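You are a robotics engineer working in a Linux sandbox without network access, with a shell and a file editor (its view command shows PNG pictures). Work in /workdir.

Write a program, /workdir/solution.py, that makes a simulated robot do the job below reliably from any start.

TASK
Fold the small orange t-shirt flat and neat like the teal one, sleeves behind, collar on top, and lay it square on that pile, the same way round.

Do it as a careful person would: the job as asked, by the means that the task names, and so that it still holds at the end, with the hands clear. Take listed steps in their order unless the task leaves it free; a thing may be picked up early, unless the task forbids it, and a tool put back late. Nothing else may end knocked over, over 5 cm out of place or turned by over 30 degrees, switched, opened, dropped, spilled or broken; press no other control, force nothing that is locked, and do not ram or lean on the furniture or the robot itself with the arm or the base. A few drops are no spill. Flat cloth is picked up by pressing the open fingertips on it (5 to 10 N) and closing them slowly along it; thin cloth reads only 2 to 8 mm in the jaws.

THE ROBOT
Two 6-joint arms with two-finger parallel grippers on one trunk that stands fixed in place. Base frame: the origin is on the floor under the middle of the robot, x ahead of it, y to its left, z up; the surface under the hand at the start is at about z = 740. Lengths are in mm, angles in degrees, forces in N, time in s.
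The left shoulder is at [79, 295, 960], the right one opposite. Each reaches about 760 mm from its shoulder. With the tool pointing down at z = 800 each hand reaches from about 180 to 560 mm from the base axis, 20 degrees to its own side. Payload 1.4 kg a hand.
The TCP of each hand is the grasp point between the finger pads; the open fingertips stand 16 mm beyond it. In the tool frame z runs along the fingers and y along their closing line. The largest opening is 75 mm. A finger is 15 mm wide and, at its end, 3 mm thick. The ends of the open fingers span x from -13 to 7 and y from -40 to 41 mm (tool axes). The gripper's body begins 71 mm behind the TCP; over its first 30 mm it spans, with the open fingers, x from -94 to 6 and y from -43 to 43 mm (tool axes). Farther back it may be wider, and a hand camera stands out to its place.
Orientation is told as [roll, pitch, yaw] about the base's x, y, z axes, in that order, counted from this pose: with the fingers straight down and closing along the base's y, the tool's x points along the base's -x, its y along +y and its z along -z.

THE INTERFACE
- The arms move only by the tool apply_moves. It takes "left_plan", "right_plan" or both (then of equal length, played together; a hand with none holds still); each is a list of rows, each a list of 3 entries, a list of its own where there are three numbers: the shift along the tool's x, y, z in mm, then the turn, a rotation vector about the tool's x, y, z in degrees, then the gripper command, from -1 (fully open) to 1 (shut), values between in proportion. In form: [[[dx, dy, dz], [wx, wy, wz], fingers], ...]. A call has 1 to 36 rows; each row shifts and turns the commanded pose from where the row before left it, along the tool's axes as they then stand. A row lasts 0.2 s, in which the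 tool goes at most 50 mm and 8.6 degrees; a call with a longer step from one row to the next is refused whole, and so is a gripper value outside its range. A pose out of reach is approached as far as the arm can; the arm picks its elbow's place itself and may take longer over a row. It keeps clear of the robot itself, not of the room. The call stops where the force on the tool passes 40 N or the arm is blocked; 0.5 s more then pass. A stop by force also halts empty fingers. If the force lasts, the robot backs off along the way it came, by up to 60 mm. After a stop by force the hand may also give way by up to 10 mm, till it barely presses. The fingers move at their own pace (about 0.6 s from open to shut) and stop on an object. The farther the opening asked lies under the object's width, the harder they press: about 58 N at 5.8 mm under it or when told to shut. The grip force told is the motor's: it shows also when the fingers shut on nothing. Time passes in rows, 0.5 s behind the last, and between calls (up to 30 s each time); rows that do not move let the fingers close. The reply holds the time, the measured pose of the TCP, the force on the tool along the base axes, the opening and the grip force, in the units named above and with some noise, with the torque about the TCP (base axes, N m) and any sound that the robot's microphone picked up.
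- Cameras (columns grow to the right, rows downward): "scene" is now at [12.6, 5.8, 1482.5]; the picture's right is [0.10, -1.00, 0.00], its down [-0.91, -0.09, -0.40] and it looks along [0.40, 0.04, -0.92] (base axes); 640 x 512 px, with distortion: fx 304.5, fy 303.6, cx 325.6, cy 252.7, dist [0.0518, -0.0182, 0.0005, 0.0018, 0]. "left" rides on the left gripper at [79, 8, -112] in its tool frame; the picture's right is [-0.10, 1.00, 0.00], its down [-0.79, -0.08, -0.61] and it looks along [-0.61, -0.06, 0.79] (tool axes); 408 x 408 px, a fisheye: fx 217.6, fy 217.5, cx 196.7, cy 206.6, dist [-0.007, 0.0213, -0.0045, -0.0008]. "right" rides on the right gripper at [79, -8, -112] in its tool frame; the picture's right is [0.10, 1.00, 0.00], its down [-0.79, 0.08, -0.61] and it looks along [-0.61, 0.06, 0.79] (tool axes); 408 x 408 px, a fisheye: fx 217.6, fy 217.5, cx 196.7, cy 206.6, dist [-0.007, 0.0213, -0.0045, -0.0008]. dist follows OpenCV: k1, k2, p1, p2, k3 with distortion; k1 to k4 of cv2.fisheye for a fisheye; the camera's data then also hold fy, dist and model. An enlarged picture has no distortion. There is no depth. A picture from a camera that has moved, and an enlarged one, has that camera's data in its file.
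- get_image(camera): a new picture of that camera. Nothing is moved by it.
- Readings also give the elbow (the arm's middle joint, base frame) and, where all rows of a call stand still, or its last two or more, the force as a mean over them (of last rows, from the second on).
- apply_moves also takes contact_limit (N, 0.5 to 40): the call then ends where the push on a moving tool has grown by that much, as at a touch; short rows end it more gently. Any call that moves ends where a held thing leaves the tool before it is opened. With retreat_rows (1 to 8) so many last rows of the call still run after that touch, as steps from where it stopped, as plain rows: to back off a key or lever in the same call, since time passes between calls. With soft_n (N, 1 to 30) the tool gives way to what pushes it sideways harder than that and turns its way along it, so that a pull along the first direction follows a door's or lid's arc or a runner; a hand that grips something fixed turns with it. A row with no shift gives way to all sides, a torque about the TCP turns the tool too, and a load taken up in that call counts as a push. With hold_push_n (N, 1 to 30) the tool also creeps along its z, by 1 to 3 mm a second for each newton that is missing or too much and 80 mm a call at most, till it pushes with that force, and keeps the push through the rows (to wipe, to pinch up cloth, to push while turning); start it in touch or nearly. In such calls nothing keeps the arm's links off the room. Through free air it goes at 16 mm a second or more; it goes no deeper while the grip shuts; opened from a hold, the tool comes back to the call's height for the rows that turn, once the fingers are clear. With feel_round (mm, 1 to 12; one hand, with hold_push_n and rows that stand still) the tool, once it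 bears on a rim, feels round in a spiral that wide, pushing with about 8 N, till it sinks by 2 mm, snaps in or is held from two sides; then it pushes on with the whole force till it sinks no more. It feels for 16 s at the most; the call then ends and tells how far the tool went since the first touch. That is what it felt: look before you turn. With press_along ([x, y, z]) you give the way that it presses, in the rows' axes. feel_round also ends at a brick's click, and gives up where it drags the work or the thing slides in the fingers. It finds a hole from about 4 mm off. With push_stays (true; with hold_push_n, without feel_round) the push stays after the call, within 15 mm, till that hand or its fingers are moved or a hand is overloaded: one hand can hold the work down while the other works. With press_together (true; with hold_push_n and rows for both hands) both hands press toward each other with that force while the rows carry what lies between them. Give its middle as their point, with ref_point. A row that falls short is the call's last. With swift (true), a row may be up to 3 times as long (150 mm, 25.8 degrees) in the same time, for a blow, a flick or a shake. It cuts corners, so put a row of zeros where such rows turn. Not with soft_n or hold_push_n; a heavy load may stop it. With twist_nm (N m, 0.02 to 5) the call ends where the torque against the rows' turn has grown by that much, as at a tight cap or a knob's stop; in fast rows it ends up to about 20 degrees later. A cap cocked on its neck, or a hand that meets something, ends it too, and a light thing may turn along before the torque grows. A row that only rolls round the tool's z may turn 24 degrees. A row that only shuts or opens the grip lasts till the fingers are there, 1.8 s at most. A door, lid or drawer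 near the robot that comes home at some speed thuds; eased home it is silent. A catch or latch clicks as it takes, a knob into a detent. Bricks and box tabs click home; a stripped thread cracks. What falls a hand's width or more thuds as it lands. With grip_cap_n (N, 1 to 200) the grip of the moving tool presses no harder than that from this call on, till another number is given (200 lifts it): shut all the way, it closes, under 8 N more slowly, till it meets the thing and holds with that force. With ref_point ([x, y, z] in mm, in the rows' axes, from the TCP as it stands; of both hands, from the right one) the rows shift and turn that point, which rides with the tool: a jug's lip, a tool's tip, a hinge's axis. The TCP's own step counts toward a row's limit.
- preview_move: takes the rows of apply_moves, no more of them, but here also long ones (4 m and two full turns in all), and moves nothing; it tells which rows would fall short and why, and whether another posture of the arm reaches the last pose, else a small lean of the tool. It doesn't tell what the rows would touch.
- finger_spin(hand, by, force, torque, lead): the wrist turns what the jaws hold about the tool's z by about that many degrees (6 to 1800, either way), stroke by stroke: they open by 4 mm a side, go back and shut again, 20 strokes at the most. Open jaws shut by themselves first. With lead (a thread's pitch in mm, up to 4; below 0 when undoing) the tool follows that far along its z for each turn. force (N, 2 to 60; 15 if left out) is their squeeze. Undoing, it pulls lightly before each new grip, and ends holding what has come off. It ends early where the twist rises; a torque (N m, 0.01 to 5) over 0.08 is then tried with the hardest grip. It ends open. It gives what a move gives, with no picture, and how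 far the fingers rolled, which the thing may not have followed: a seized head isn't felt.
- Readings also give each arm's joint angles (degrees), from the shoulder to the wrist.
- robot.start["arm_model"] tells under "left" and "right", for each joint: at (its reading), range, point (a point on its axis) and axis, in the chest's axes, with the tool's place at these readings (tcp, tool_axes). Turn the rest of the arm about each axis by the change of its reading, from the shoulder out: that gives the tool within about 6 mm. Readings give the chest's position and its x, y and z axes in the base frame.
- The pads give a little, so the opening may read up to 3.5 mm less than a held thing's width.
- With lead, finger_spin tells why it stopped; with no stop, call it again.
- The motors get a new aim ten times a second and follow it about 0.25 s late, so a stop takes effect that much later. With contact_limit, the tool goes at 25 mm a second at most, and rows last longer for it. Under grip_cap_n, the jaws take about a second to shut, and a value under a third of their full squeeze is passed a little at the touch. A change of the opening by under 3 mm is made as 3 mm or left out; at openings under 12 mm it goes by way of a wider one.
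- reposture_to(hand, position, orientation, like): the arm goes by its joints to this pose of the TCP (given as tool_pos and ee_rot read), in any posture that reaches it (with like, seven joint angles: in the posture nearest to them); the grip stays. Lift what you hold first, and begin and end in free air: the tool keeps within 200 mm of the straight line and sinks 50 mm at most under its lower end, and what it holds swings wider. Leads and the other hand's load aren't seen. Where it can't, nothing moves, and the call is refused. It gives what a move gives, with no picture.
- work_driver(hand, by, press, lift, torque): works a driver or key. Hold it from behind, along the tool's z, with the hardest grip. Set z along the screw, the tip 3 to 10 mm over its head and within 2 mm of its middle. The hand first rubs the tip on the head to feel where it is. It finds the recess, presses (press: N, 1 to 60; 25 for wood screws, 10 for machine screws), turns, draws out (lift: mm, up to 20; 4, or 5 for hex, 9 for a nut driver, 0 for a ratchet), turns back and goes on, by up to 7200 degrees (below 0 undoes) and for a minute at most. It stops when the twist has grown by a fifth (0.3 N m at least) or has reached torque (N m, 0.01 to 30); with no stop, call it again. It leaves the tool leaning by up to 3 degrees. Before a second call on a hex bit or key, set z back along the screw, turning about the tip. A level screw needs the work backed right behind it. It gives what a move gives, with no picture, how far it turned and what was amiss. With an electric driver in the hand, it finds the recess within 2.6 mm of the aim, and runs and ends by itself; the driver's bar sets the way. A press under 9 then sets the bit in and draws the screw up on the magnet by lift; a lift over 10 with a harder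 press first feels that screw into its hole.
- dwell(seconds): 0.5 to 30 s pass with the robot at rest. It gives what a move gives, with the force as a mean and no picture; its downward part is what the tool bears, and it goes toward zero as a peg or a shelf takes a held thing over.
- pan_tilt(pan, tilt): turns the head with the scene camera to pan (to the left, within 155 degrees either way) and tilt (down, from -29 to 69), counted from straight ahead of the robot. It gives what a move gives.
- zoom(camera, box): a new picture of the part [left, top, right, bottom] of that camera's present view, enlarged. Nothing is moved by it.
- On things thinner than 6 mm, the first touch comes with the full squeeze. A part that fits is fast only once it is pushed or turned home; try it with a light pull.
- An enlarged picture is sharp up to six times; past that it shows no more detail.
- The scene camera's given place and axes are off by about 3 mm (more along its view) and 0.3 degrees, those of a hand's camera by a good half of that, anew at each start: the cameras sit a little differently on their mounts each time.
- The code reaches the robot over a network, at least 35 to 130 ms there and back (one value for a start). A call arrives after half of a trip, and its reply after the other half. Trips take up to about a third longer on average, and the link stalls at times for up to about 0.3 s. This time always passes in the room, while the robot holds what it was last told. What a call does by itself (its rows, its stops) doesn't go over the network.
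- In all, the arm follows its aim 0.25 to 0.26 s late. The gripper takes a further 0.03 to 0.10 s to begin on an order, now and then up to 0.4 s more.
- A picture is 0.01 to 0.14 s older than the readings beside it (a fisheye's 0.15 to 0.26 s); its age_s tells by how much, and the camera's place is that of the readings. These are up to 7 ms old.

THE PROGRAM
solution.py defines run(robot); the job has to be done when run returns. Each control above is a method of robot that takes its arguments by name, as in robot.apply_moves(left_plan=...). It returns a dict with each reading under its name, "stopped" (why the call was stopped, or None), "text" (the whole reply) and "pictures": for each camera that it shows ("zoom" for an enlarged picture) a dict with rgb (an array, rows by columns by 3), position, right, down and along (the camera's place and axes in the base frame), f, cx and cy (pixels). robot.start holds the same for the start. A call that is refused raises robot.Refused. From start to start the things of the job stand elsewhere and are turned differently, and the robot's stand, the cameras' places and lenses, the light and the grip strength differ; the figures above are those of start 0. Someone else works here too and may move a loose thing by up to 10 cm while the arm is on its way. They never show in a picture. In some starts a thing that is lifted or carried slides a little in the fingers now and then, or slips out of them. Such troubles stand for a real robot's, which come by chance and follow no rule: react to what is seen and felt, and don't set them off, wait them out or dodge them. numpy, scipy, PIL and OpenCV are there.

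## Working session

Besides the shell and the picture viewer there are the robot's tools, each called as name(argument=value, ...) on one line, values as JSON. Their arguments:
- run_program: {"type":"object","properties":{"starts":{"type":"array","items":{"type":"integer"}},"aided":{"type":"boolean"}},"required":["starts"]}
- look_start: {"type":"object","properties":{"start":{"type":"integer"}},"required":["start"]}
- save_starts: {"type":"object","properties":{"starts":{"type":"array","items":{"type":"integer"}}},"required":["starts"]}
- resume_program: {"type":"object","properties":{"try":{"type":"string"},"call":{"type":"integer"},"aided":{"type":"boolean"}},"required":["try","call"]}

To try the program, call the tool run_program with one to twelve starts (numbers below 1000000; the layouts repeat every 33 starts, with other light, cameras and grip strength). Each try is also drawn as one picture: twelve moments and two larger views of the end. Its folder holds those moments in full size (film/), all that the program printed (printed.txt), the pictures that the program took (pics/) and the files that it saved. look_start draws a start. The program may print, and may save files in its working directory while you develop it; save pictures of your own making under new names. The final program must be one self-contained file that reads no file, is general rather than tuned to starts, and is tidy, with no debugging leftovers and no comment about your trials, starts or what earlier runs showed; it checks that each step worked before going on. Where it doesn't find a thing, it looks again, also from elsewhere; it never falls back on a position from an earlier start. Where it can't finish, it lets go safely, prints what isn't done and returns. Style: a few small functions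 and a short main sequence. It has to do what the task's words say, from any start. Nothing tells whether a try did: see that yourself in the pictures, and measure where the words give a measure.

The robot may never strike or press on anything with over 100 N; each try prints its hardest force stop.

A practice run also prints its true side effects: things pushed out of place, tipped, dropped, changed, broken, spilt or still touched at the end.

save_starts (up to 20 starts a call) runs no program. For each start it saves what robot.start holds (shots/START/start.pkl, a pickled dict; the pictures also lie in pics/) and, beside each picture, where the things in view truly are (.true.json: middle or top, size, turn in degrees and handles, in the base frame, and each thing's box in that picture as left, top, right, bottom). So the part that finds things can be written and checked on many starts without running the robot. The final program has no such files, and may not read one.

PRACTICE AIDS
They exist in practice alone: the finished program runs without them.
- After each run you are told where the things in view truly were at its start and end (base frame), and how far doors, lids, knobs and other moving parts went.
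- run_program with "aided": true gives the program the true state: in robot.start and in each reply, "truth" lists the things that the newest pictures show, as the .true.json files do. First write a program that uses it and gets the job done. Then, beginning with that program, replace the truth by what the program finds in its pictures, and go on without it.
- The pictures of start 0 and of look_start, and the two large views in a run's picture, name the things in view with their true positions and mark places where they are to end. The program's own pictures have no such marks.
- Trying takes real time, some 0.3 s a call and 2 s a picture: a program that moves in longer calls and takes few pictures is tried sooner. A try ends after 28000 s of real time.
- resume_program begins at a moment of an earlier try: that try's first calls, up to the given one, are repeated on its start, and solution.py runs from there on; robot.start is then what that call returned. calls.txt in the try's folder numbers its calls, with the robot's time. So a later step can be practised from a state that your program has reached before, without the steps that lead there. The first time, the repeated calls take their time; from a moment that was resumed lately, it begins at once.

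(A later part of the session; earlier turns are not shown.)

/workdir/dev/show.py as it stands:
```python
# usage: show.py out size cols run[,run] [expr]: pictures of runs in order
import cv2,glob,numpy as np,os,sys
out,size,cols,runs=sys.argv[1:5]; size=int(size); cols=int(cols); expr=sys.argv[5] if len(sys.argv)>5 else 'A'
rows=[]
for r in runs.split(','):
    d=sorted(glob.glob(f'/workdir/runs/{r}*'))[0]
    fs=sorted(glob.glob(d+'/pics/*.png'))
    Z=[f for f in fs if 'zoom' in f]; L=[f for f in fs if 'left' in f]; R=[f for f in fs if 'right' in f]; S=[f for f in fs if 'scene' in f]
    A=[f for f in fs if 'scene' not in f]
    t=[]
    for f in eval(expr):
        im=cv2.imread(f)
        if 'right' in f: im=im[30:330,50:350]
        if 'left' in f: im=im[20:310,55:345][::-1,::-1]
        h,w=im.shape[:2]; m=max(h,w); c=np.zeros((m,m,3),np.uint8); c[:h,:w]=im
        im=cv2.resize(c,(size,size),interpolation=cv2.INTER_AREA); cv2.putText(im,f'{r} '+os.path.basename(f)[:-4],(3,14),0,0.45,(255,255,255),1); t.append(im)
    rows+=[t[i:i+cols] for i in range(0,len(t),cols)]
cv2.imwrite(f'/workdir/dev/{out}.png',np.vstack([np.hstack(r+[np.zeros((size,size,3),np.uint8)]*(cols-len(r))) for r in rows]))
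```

```bash
cd /workdir/runs; for s in 0 2 5 6 11 14; do echo "=== $s"; grep -v "^slide t\|^slid t\|^pressed\|^over\|^near\|^slid f" 039_start$s/log.txt | cut -c1-190; done
```

```text
=== 0
{}
gap 3.148214401099044
turned frame [ 511. -178.] 94.0 v+ [165. 163.] v- [-164. -161.] ext [   1. -254.] [448. 254.]
lifted [3.6 4. ] t=40/177 | l [266 143 754] e[-3  3 -4] F[ 0 -1 -2] w3.0 | r [ 368 -177  753] e[-2 -4 -5] F[ 0  2 -1] w3.0
lifted [4.4 1.6] t=85/410 | l [540 141 745] e[ -7   3 -13] F[ 2  0 -1] w3.0 | r [ 460 -171  749] e[-5 -3 -9] F[ 0  0 -1] w1.8
  !! margin left [269. 139. 758.] 226.0 [ 15. 142.  23.   0. 119.]
  stopped: None ['left hand out of reach, approached as far as the arm can: row 5 (row 5: joint 6 at its end (1 is at the shoulder); short by 8.0 mm and 0.0 degrees)']
strip frame [ 345. -190.] 89.9 v+ [92. 89.] v- [-94. -86.] ext [  5. -93.] [448.  91.]
radial frame [228. -17.] 11.6 v+ [94. 87.] v- [-95. -87.] ext [  2. -94.] [437.  93.]
blind t=131/589 | l [619 141 746] e[ 9 -2 19] F[-2  0  3] w33.0 | r [652  -4 760] e[ 4  6 22] F[0 0 2] w33.0
lifted [4.4 1.6] t=137/636 | l [605 141 749] e[-5 -1 -9] F[-2  1 -1] w0.8 | r [647  -3 763] e[0 7 5] F[4 2 0] w3.0
radial frame [232. -13.] 10.9 v+ [90. 91.] v- [-99. -85.] ext [  2. -99.] [439.  91.]
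blind t=158/694 | l [622 135 756] e[ 7 -1 18] F[0 0 1] w32.8 | r [649  -2 761] e[ 3  5 23] F[0 1 2] w33.2
lifted [4.4 1.6] t=165/734 | l [612 138 751] e[-3  3 -7] F[-1  1 -1] w0.0 | r [647  -1 763] e[1 6 5] F[4 1 0] w3.2
radial frame [235. -13.] 10.5 v+ [91. 91.] v- [-97. -86.] ext [  2. -97.] [438.  92.]
blind t=186/790 | l [622 127 746] e[ 6 -2 18] F[-3  1  3] w33.0 | r [647   2 761] e[ 4  5 23] F[-1  0  3] w33.2
lifted [4.4 1.6] t=190/821 | l [612 127 750] e[-3 -1 -8] F[ 1 -1 -2] w3.0 | r [645   3 763] e[2 6 5] F[4 2 1] w3.5
teal [ 449. -382.  740.] 24.1 [219. 190.]
teal [ 454. -284.  740.] 23.8 [219. 188.]
teal [ 454. -284.  740.] 23.8 [219. 187.]
teal [ 454. -284.  740.] 23.8 [219. 187.]
packet [349.   2. 740.] 11.7 [215. 197.]
blind t=265/1009 | l [424  97 745] e[ 8 -5 16] F[-1  2  4] w32.8 | r [449 -57 749] e[ 0  5 16] F[0 0 4] w32.0
lifted [4.4 1.6] t=272/1062 | l [413 102 756] e[-4  1 -2] F[ 0  1 -1] w0.8 | r [441 -60 753] e[-7  1 -5] F[ 2  0 -1] w4.0
packet [353.  -1. 740.] 11.1 [218. 203.]
blind t=293/1134 | l [427  90 746] e[ 4 -4 14] F[0 1 5] w32.8 | r [440 -54 751] e[ 0  5 17] F[0 0 4] w33.0
lifted [4.4 1.6] t=297/1157 | l [419  93 756] e[-3  0 -2] F[ 2 -1 -2] w1.8 | r [436 -57 756] e[-5  3 -2] F[-1  0  0] w5.5
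across t=304/1191 | l [ 310 -263  874] e[-2  0  6] F[-1  4 -1] w1.8 | r [ 367 -398  871] e[-6  5  1] F[-2  2 -1] w5.5
down t=308/1215 | l [ 510 -178  807] e[-2 -3 11] F[-2  2  1] w1.8 | r [ 569 -314  806] e[-5  1  8] F[-4  0 -1] w5.2
  !! margin right [ 599. -342.  810.] 531.0 [ 78.  14.  92.   8. 117.]
  stopped: None ['right hand out of reach, approached as far as the arm can: row 3 (row 3: joint 4, 6 at its end (1 is at the shoulder); short by 5.0 mm and 0.0 degrees)']
  !! off right [ 631. -330.  910.] [-33.   0. -25.] ["left joints allow a turn about the tool's z of: [100.0, -140.0]", "right joints allow a turn about the tool's z of: [20.0, 0.0]"]
  stopped: None ['right hand out of reach, approached as far as the arm can: row 14 (row 14: joint 4 at its end (1 is at the shoulder); short by 12.0 mm and 4.0 degrees)']
LAID [5. 9.] -2.5 [225. 231.] [-108. -105.] [116. 128.]
orange [ 456. -274.  740.] 21.4 [226. 231.]
orange [ 456. -275.  740.] 21.6 [225. 232.]
orange [ 456. -275.  740.] 21.9 [226. 233.]
orange [ 456. -275.  740.] 22.0 [225. 233.]
HOME [51. 95.] -2.2 [225. 233.]
=== 2
{'collar': {'rise': 1.0, 'round': 1.25}}
gap 2.995645966772333
turned frame [ 510. -168.] 93.5 v+ [165. 165.] v- [-164. -163.] ext [   2. -257.] [448. 255.]
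lifted [-4.3 -1.4] t=44/214 | l [250 148 756] e[ 0  1 -2] F[ 1  0 -2] w2.6 | r [ 368 -167  751] e[-5 -1 -7] F[ 0  1 -1] w2.2
lifted [-0.8 -2.9] t=94/467 | l [544 155 746] e[ -5   3 -12] F[ 4  0 -1] w3.1 | r [ 469 -163  749] e[-6 -2 -9] F[ 2  1 -1] w2.2
  !! margin left [271. 148. 758.] 224.0 [ 14. 143.  23.   0. 118.]
strip frame [ 353. -182.] 91.2 v+ [91. 88.] v- [-98. -83.] ext [  4. -98.] [444.  92.]
radial frame [225.   4.] 0.5 v+ [88. 86.] v- [-92. -84.] ext [  4. -92.] [444.  89.]
blind t=144/685 | l [641  79 753] e[11  1 21] F[0 0 4] w33.3 | r [640 -66 746] e[ 8  5 21] F[-2  0  2] w32.8
lifted [-0.8 -2.9] t=148/711 | l [634  78 754] e[ 5  0 -4] F[ 2 -1  1] w2.5 | r [632 -66 749] e[-1  4 -9] F[-1  1 -2] w2.9
teal [ 429. -472.  740.] 30.7 [218. 191.]
teal [ 446. -249.  740.] 15.3 [219. 186.]
teal [ 449. -233.  740.] 12.6 [219. 185.]
packet [349.   2. 740.] -4.5 [220. 197.]
blind t=210/871 | l [439  67 751] e[ 6 -5 16] F[-2  1  6] w33.4 | r [437 -84 745] e[ 6  3 15] F[-1 -1  6] w33.0
lifted [-0.8 -2.9] t=214/901 | l [433  69 753] e[ 0 -3 -5] F[ 3 -2  0] w3.6 | r [428 -87 751] e[-3  0 -7] F[ 1  1 -1] w4.9
across t=220/933 | l [ 314 -180  870] e[0 2 2] F[-1  3  0] w3.5 | r [ 345 -334  869] e[-3  4  0] F[-3  1 -1] w4.8
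down t=224/963 | l [ 525 -137  803] e[-2 -3  7] F[0 1 2] w3.5 | r [ 560 -292  803] e[-2 -1  6] F[1 1 1] w4.8
  !! margin right [ 581. -322.  809.] 524.0 [ 78.  14.  94.  17. 107.]
  stopped: None ['right hand out of reach, approached as far as the arm can: row 4 (row 4: joint 4 at its end (1 is at the shoulder); short by 11.0 mm and 0.0 degrees)']
LAID [-1. -1.] 0.5 [229. 200.] [-116. -101.] [114. 100.]
orange [ 450. -235.  740.] 13.0 [230. 201.]
orange [ 429. -456.  740.] 31.5 [219. 209.]
HOME [ 9. 14.] 0.7 [219. 209.]
=== 5
{'collar': {'inset': -6, 'taut': 5}}
gap 2.497459883949791
turned frame [ 487. -167.] 90.2 v+ [165. 164.] v- [-164. -162.] ext [   1. -257.] [448. 256.]
lifted [-1.5 -8.6] t=39/163 | l [260 158 757] e[ 0  2 -1] F[ 0  0 -2] w1.9 | r [ 342 -167  754] e[-2 -2 -4] F[ 0  1 -2] w2.1
lifted [ 0.4 -9.9] t=87/422 | l [542 154 746] e[ -7   0 -12] F[ 1  0 -1] w3.0 | r [ 458 -170  749] e[-6 -3 -9] F[ 1  2 -1] w3.4
strip frame [ 339. -180.] 86.6 v+ [92. 85.] v- [-89. -86.] ext [ -2. -90.] [446.  91.]
radial frame [220.  18.] -2.1 v+ [90. 82.] v- [-88. -83.] ext [ -0. -89.] [445.  89.]
blind t=137/635 | l [638  78 749] e[ 8 -3 21] F[-3  1  3] w33.1 | r [630 -75 743] e[ 9  1 20] F[-2 -2  3] w33.1
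lifted [ 0.4 -9.9] t=141/664 | l [631  77 752] e[ 2 -4 -6] F[ 2 -2  0] w2.3 | r [621 -77 745] e[  0  -1 -13] F[ 3  2 -2] w3.0
teal [ 421. -567.  740.] 19.3 [219. 193.]
teal [ 463. -243.  740.] 27.7 [219. 188.]
teal [ 463. -242.  740.] 27.5 [220. 188.]
teal [ 463. -241.  740.] 27.3 [220. 188.]
packet [321.  12. 740.] -0.4 [233. 195.]
blind t=210/844 | l [422  91 748] e[ 5 -6 15] F[-2  1  5] w33.1 | r [425 -61 747] e[ 7  2 15] F[ 0 -1  6] w31.9
lifted [ 0.4 -9.9] t=213/885 | l [415  93 756] e[-1 -3 -2] F[ 1 -1 -1] w3.4 | r [417 -63 753] e[-1 -1 -5] F[2 1 0] w5.5
across t=220/929 | l [ 319 -229  878] e[ 1 -3 11] F[-1  3 -1] w3.0 | r [ 387 -362  872] e[-4  7  3] F[-1  2 -1] w5.5
down t=224/960 | l [ 513 -131  809] e[ 0 -5 13] F[-2  0  1] w3.0 | r [ 586 -268  807] e[-1  0  9] F[3 1 0] w5.3
  !! margin right [ 613. -294.  810.] 523.0 [ 78.  14.  88.  10. 116.]
  stopped: None ['right hand out of reach, approached as far as the arm can: row 4 (row 4: joint 4, 6 at its end (1 is at the shoulder); short by 11.0 mm and 0.0 degrees)']
LAID [ -0. -10.] -0.4 [229. 207.] [-115. -113.] [114.  94.]
orange [ 468. -250.  740.] 26.8 [229. 207.]
orange [ 427. -560.  740.] 15.3 [232. 217.]
HOME [8. 5.] -4.0 [232. 217.]
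=== 6
{'collar': {'inset': -6, 'taut': 5, 'rise': 1.0, 'round': 1.25}}
gap 3.6498674355634706
turned frame [506. -95.] 92.4 v+ [165. 162.] v- [-163. -162.] ext [   3. -257.] [448. 254.]
lifted [-4.8 -6.9] t=44/210 | l [261 220 758] e[0 2 0] F[ 1 -1 -2] w2.9 | r [ 360 -101  750] e[-3 -3 -8] F[1 1 0] w3.2
lifted [-2.7 -7.1] t=94/458 | l [537 222 746] e[ -7   0 -12] F[-3  0 -1] w2.7 | r [ 464 -102  748] e[ -5  -2 -10] F[ 3  2 -1] w3.4
strip frame [ 340. -117.] 89.4 v+ [88. 88.] v- [-88. -87.] ext [  5. -88.] [444.  89.]
radial frame [225.   9.] 0.1 v+ [86. 85.] v- [-88. -83.] ext [  2. -89.] [445.  87.]
blind t=145/672 | l [639  87 753] e[ 9 -1 21] F[-2  2  3] w33.1 | r [640 -69 745] e[ 9  4 21] F[-4 -2  4] w33.1
lifted [-2.7 -7.1] t=149/703 | l [634  86 755] e[ 4 -3 -3] F[0 1 0] w1.9 | r [626 -73 745] e[ -5   1 -13] F[-4 -2  1] w0.0
radial frame [233.   5.] 0.8 v+ [86. 86.] v- [-87. -86.] ext [  7. -88.] [443.  87.]
blind t=170/762 | l [644  87 754] e[ 9 -2 21] F[0 1 3] w32.9 | r [645 -61 745] e[ 9  4 21] F[-2  0  2] w33.1
lifted [-2.7 -7.1] t=174/796 | l [640  86 756] e[ 5 -3 -2] F[ 4 -1  0] w2.1 | r [636 -61 750] e[ 0  4 -8] F[ 6  2 -2] w2.7
teal [ 437. -288.  740.] -28.1 [218. 180.]
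teal [ 438. -245.  740.] -24.1 [218. 179.]
teal [ 439. -236.  740.] -23.3 [218. 179.]
teal [ 439. -236.  740.] -22.4 [218. 179.]
packet [351.  -4. 740.] -2.0 [221. 214.]
blind t=252/972 | l [444  69 751] e[ 4 -6 17] F[-2  1  6] w33.1 | r [434 -86 745] e[ 7  5 15] F[-2  0  6] w32.5
lifted [-2.7 -7.1] t=256/1009 | l [436  69 754] e[-4 -6 -4] F[ 1 -1 -1] w4.6 | r [427 -89 751] e[ 0  1 -7] F[ 3  1 -2] w3.6
across t=261/1045 | l [296 -88 870] e[0 0 3] F[-2  1  0] w4.4 | r [ 240 -234  870] e[7 6 1] F[1 2 0] w3.4
down t=266/1091 | l [ 556 -204  810] e[-4 -7 14] F[-3  3  2] w4.2 | r [ 499 -346  801] e[1 3 3] F[0 1 1] w3.4
LAID [ 0. -0.] 1.2 [235. 215.] [-116. -108.] [117. 107.]
orange [ 441. -237.  740.] -21.2 [235. 216.]
orange [ 437. -269.  740.] -24.2 [240. 227.]
HOME [-9. 17.] 4.0 [240. 227.]
=== 11
{'collar': {'rise': 1.0, 'round': 1.25}}
gap 4.096571999741144
turned frame [ 516. -176.] 94.5 v+ [164. 163.] v- [-163. -161.] ext [   4. -255.] [446. 253.]
lifted [1.5 3.7] t=39/195 | l [267 141 755] e[ 0  3 -3] F[ 2 -1 -1] w3.0 | r [ 372 -172  753] e[-5 -3 -5] F[ 1  0 -1] w3.0
lifted [3.7 2.2] t=84/446 | l [538 146 746] e[ -6   2 -12] F[ 3  0 -1] w3.3 | r [ 471 -167  748] e[ -8  -3 -10] F[ 1  1 -2] w3.7
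  !! margin left [270. 142. 758.] 225.0 [ 15. 142.  23.   0. 119.]
  stopped: None ['left hand out of reach, approached as far as the arm can: row 4 (row 4: joint 6 at its end (1 is at the shoulder); short by 8.0 mm and 0.0 degrees)']
strip frame [ 347. -187.] 89.6 v+ [85. 88.] v- [-84. -88.] ext [  2. -87.] [445.  88.]
radial frame [215. -68.] 39.4 v+ [78. 90.] v- [-66. -98.] ext [  9. -91.] [432.  99.]
  !! off right [574. 135. 738.] [17.  7. 53.] ["left joints allow a turn about the tool's z of: [120.0, -110.0]", "right joints allow a turn about the tool's z of: [70.0, -90.0]"]
  !! off right [574. 135. 738.] [17.  7. 53.] ["left joints allow a turn about the tool's z of: [120.0, -110.0]", "right joints allow a turn about the tool's z of: [70.0, -90.0]"]
  !! off right [566. 132. 761.] [16.  8. 34.] ["left joints allow a turn about the tool's z of: [120.0, -110.0]", "right joints allow a turn about the tool's z of: [140.0, -90.0]"]
  !! off right [566. 132. 738.] [18.  8. 55.] ["left joints allow a turn about the tool's z of: [120.0, -110.0]", "right joints allow a turn about the tool's z of: [140.0, -90.0]"]
  !! off right [566. 132. 738.] [18.  8. 55.] ["left joints allow a turn about the tool's z of: [120.0, -110.0]", "right joints allow a turn about the tool's z of: [140.0, -90.0]"]
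blind t=132/618 | l [478 263 743] e[11 -2 14] F[-2  1  4] w32.9 | r [584 139 793] e[18  8 55] F[-4 -2  8] w32.9
  !! off right [566. 132. 738.] [18.  8. 55.] ["left joints allow a turn about the tool's z of: [120.0, -110.0]", "right joints allow a turn about the tool's z of: [140.0, -90.0]"]
  !! off right [566. 132. 758.] [15.  8. 36.] ["left joints allow a turn about the tool's z of: [120.0, -110.0]", "right joints allow a turn about the tool's z of: [140.0, -90.0]"]
lifted [3.7 2.2] t=136/643 | l [466 263 756] e[-1 -2 -2] F[ 1  0 -2] w1.9 | r [582 139 794] e[15  8 36] F[5 3 5] w0.0
  stopped: None ["right hand out of reach, approached as far as the arm can: row 1 (row 1: the arm can't take that pose from this posture; short by 0.0 mm and 5.0 degrees)"]
  !! off right [583. 139. 840.] [-16.  -9. -43.] ["left joints allow a turn about the tool's z of: [120.0, -110.0]", "right joints allow a turn about the tool's z of: [140.0, -90.0]"]
radial frame [215. -65.] 40.4 v+ [74. 90.] v- [-78. -94.] ext [  7. -90.] [439. 100.]
  !! off right [563. 153. 738.] [20. -7. 41.] ["left joints allow a turn about the tool's z of: [120.0, -110.0]", "right joints allow a turn about the tool's z of: [50.0, -90.0]"]
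  !! off right [563. 153. 738.] [20. -7. 41.] ["left joints allow a turn about the tool's z of: [120.0, -110.0]", "right joints allow a turn about the tool's z of: [50.0, -90.0]"]
  !! off right [553. 155. 738.] [26. -9. 43.] ["left joints allow a turn about the tool's z of: [120.0, -110.0]", "right joints allow a turn about the tool's z of: [140.0, -90.0]"]
  !! off right [553. 155. 738.] [26. -9. 43.] ["left joints allow a turn about the tool's z of: [120.0, -110.0]", "right joints allow a turn about the tool's z of: [140.0, -90.0]"]
  !! off right [548. 157. 738.] [27. -9. 43.] ["right joints allow a turn about the tool's z of: [140.0, -90.0]"]
blind t=160/703 | l [472 268 745] e[ 9 -1 14] F[0 1 3] w32.9 | r [575 148 781] e[27 -9 43] F[-4 -6  9] w32.9
  !! off right [548. 157. 738.] [27. -9. 43.] ["left joints allow a turn about the tool's z of: [120.0, -110.0]", "right joints allow a turn about the tool's z of: [140.0, -90.0]"]
  !! off right [548. 157. 758.] [26. -9. 24.] ["left joints allow a turn about the tool's z of: [120.0, -110.0]", "right joints allow a turn about the tool's z of: [140.0, -90.0]"]
lifted [3.7 2.2] t=164/729 | l [463 268 756] e[ 0 -1 -2] F[ 2  0 -2] w3.0 | r [574 148 782] e[26 -9 24] F[4 1 3] w0.0
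  stopped: None ["right hand out of reach, approached as far as the arm can: row 1 (row 1: the arm can't take that pose from this posture; short by 0.0 mm and 5.0 degrees)"]
  !! off right [576. 148. 840.] [-23.   2. -34.] ["left joints allow a turn about the tool's z of: [120.0, -110.0]", "right joints allow a turn about the tool's z of: [140.0, -90.0]"]
radial frame [215. -55.] 39.8 v+ [67. 92.] v- [-90. -90.] ext [ -1. -93.] [441. 106.]
  !! off right [556. 162. 738.] [19. -1. 44.] ["left joints allow a turn about the tool's z of: [120.0, -120.0]", "right joints allow a turn about the tool's z of: [60.0, -90.0]"]
  !! off right [556. 162. 738.] [19. -1. 43.] ["left joints allow a turn about the tool's z of: [120.0, -120.0]", "right joints allow a turn about the tool's z of: [60.0, -90.0]"]
  !! off right [546. 163. 738.] [25. -1. 46.] ["left joints allow a turn about the tool's z of: [120.0, -120.0]", "right joints allow a turn about the tool's z of: [140.0, -90.0]"]
  !! off right [546. 163. 738.] [25. -1. 46.] ["left joints allow a turn about the tool's z of: [120.0, -120.0]", "right joints allow a turn about the tool's z of: [140.0, -90.0]"]
  !! off right [541. 163. 738.] [26. -1. 47.] ["right joints allow a turn about the tool's z of: [140.0, -90.0]"]
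blind t=188/786 | l [471 272 746] e[ 8  1 14] F[-2  0  4] w32.9 | r [566 161 785] e[26 -1 47] F[-2 -5  9] w32.9
  !! off right [541. 163. 738.] [26. -1. 46.] ["left joints allow a turn about the tool's z of: [120.0, -120.0]", "right joints allow a turn about the tool's z of: [140.0, -90.0]"]
  !! off right [541. 163. 758.] [26. -1. 28.] ["left joints allow a turn about the tool's z of: [120.0, -120.0]", "right joints allow a turn about the tool's z of: [140.0, -90.0]"]
lifted [3.7 2.2] t=192/813 | l [462 272 758] e[-2  0  0] F[ 1  1 -2] w3.0 | r [566 161 786] e[26 -1 28] F[6 2 3] w0.0
  stopped: None ["right hand out of reach, approached as far as the arm can: row 1 (row 1: the arm can't take that pose from this posture; short by 0.0 mm and 6.0 degrees)"]
  !! off right [568. 160. 840.] [-23.  -3. -40.] ["left joints allow a turn about the tool's z of: [120.0, -120.0]", "right joints allow a turn about the tool's z of: [140.0, -90.0]"]
=== 14
{}
gap 1.3620478099785618
turned frame [ 514. -171.] 93.7 v+ [168. 165.] v- [-166. -164.] ext [  -0. -260.] [451. 258.]
lifted [-1.  -1.9] t=43/200 | l [263 140 755] e[ 1  4 -3] F[ 0 -1 -1] w1.8 | r [ 367 -169  751] e[-1 -2 -7] F[ 3  0 -1] w3.8
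lifted [-2.6 -1.6] t=91/449 | l [534 155 746] e[ -7   2 -12] F[ 1 -2  0] w2.1 | r [ 463 -158  748] e[ -4  -7 -10] F[ 0  0 -1] w3.5
  !! margin left [254. 149. 758.] 208.0 [ 12. 146.  22.   0. 120.]
  stopped: None ['left hand out of reach, approached as far as the arm can: row 4 (row 4: joint 6 at its end (1 is at the shoulder); short by 9.0 mm and 0.0 degrees)']
strip frame [ 335. -179.] 88.8 v+ [85. 85.] v- [-85. -84.] ext [  1. -87.] [447.  87.]
radial frame [227.  -3.] 2.2 v+ [84. 83.] v- [-85. -81.] ext [  0. -86.] [448.  85.]
blind t=135/624 | l [639  82 750] e[ 9 -2 21] F[-4  1  3] w32.5 | r [643 -60 755] e[ 3  6 21] F[-1 -1  3] w32.9
lifted [-2.6 -1.6] t=139/660 | l [633  82 754] e[ 3 -2 -4] F[ 6 -1 -1] w1.8 | r [641 -60 757] e[ 1  6 -1] F[ 2  2 -1] w2.1
teal [ 438. -493.  740.] -23.0 [223. 186.]
teal [ 455. -252.  740.] -6.8 [222. 184.]
teal [ 455. -251.  740.] -6.9 [222. 184.]
teal [ 455. -251.  740.] -6.9 [222. 184.]
packet [340.   1. 740.] 3.7 [227. 182.]
blind t=209/820 | l [428  79 748] e[ 6 -7 16] F[0 0 5] w32.9 | r [437 -63 750] e[ 2  3 16] F[-1 -1  4] w33.2
lifted [-2.6 -1.6] t=212/852 | l [421  81 753] e[ 0 -5 -5] F[ 0  0 -1] w1.8 | r [432 -66 755] e[-4  0 -3] F[ 0  1 -1] w4.5
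across t=218/885 | l [ 308 -157  870] e[2 1 2] F[-2  3  0] w1.8 | r [ 288 -303  870] e[0 4 1] F[0 1 1] w4.5
down t=223/919 | l [ 563 -188  804] e[-1  1  8] F[-6  4  2] w1.8 | r [ 542 -335  807] e[-2  4 10] F[0 0 0] w4.5
LAID [-2. -1.] 1.7 [232. 201.] [-120. -103.] [116.  98.]
orange [ 454. -253.  740.] -5.0 [232. 202.]
orange [ 452. -268.  740.] -0.9 [229. 213.]
orange [ 452. -268.  740.] -1.0 [228. 213.]
orange [ 452. -268.  740.] -1.0 [229. 213.]
HOME [-75. 213.] 22.0 [229. 213.]
```

```bash
cd /workdir/dev; python3 show.py a 420 4 $(for s in 0 2 5 6 11 14 16 18 21 24 25 32; do echo -n "039_start$s/,"; done | sed 's/,$//') "Z[-1:]" ; python3 - <<'EOF'
import cv2,numpy as np
im=cv2.imread('/workdir/dev/a.png'); t=[im[i*420:(i+1)*420,:420] for i in range(im.shape[0]//420)]
cv2.imwrite('/workdir/dev/a.png',np.vstack([np.hstack(t[i:i+4]) for i in range(0,12,4)]))
EOF
```

```text
Traceback (most recent call last):
  File "/workdir/dev/show.py", line 18, in <module>
    cv2.imwrite(f'/workdir/dev/{out}.png',np.vstack([np.hstack(r+[np.zeros((size,size,3),np.uint8)]*(cols-len(r))) for r in rows]))
                                          ~~~~~~~~~^^^^^^^^^^^^^^^^^^^^^^^^^^^^^^^^^^^^^^^^^^^^^^^^^^^^^^^^^^^^^^^^^^^^^^^^^^^^^^^
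ValueError: need at least one array to concatenate
Traceback (most recent call last):
  File "<stdin>", line 3, in <module>
ValueError: need at least one array to concatenate
```

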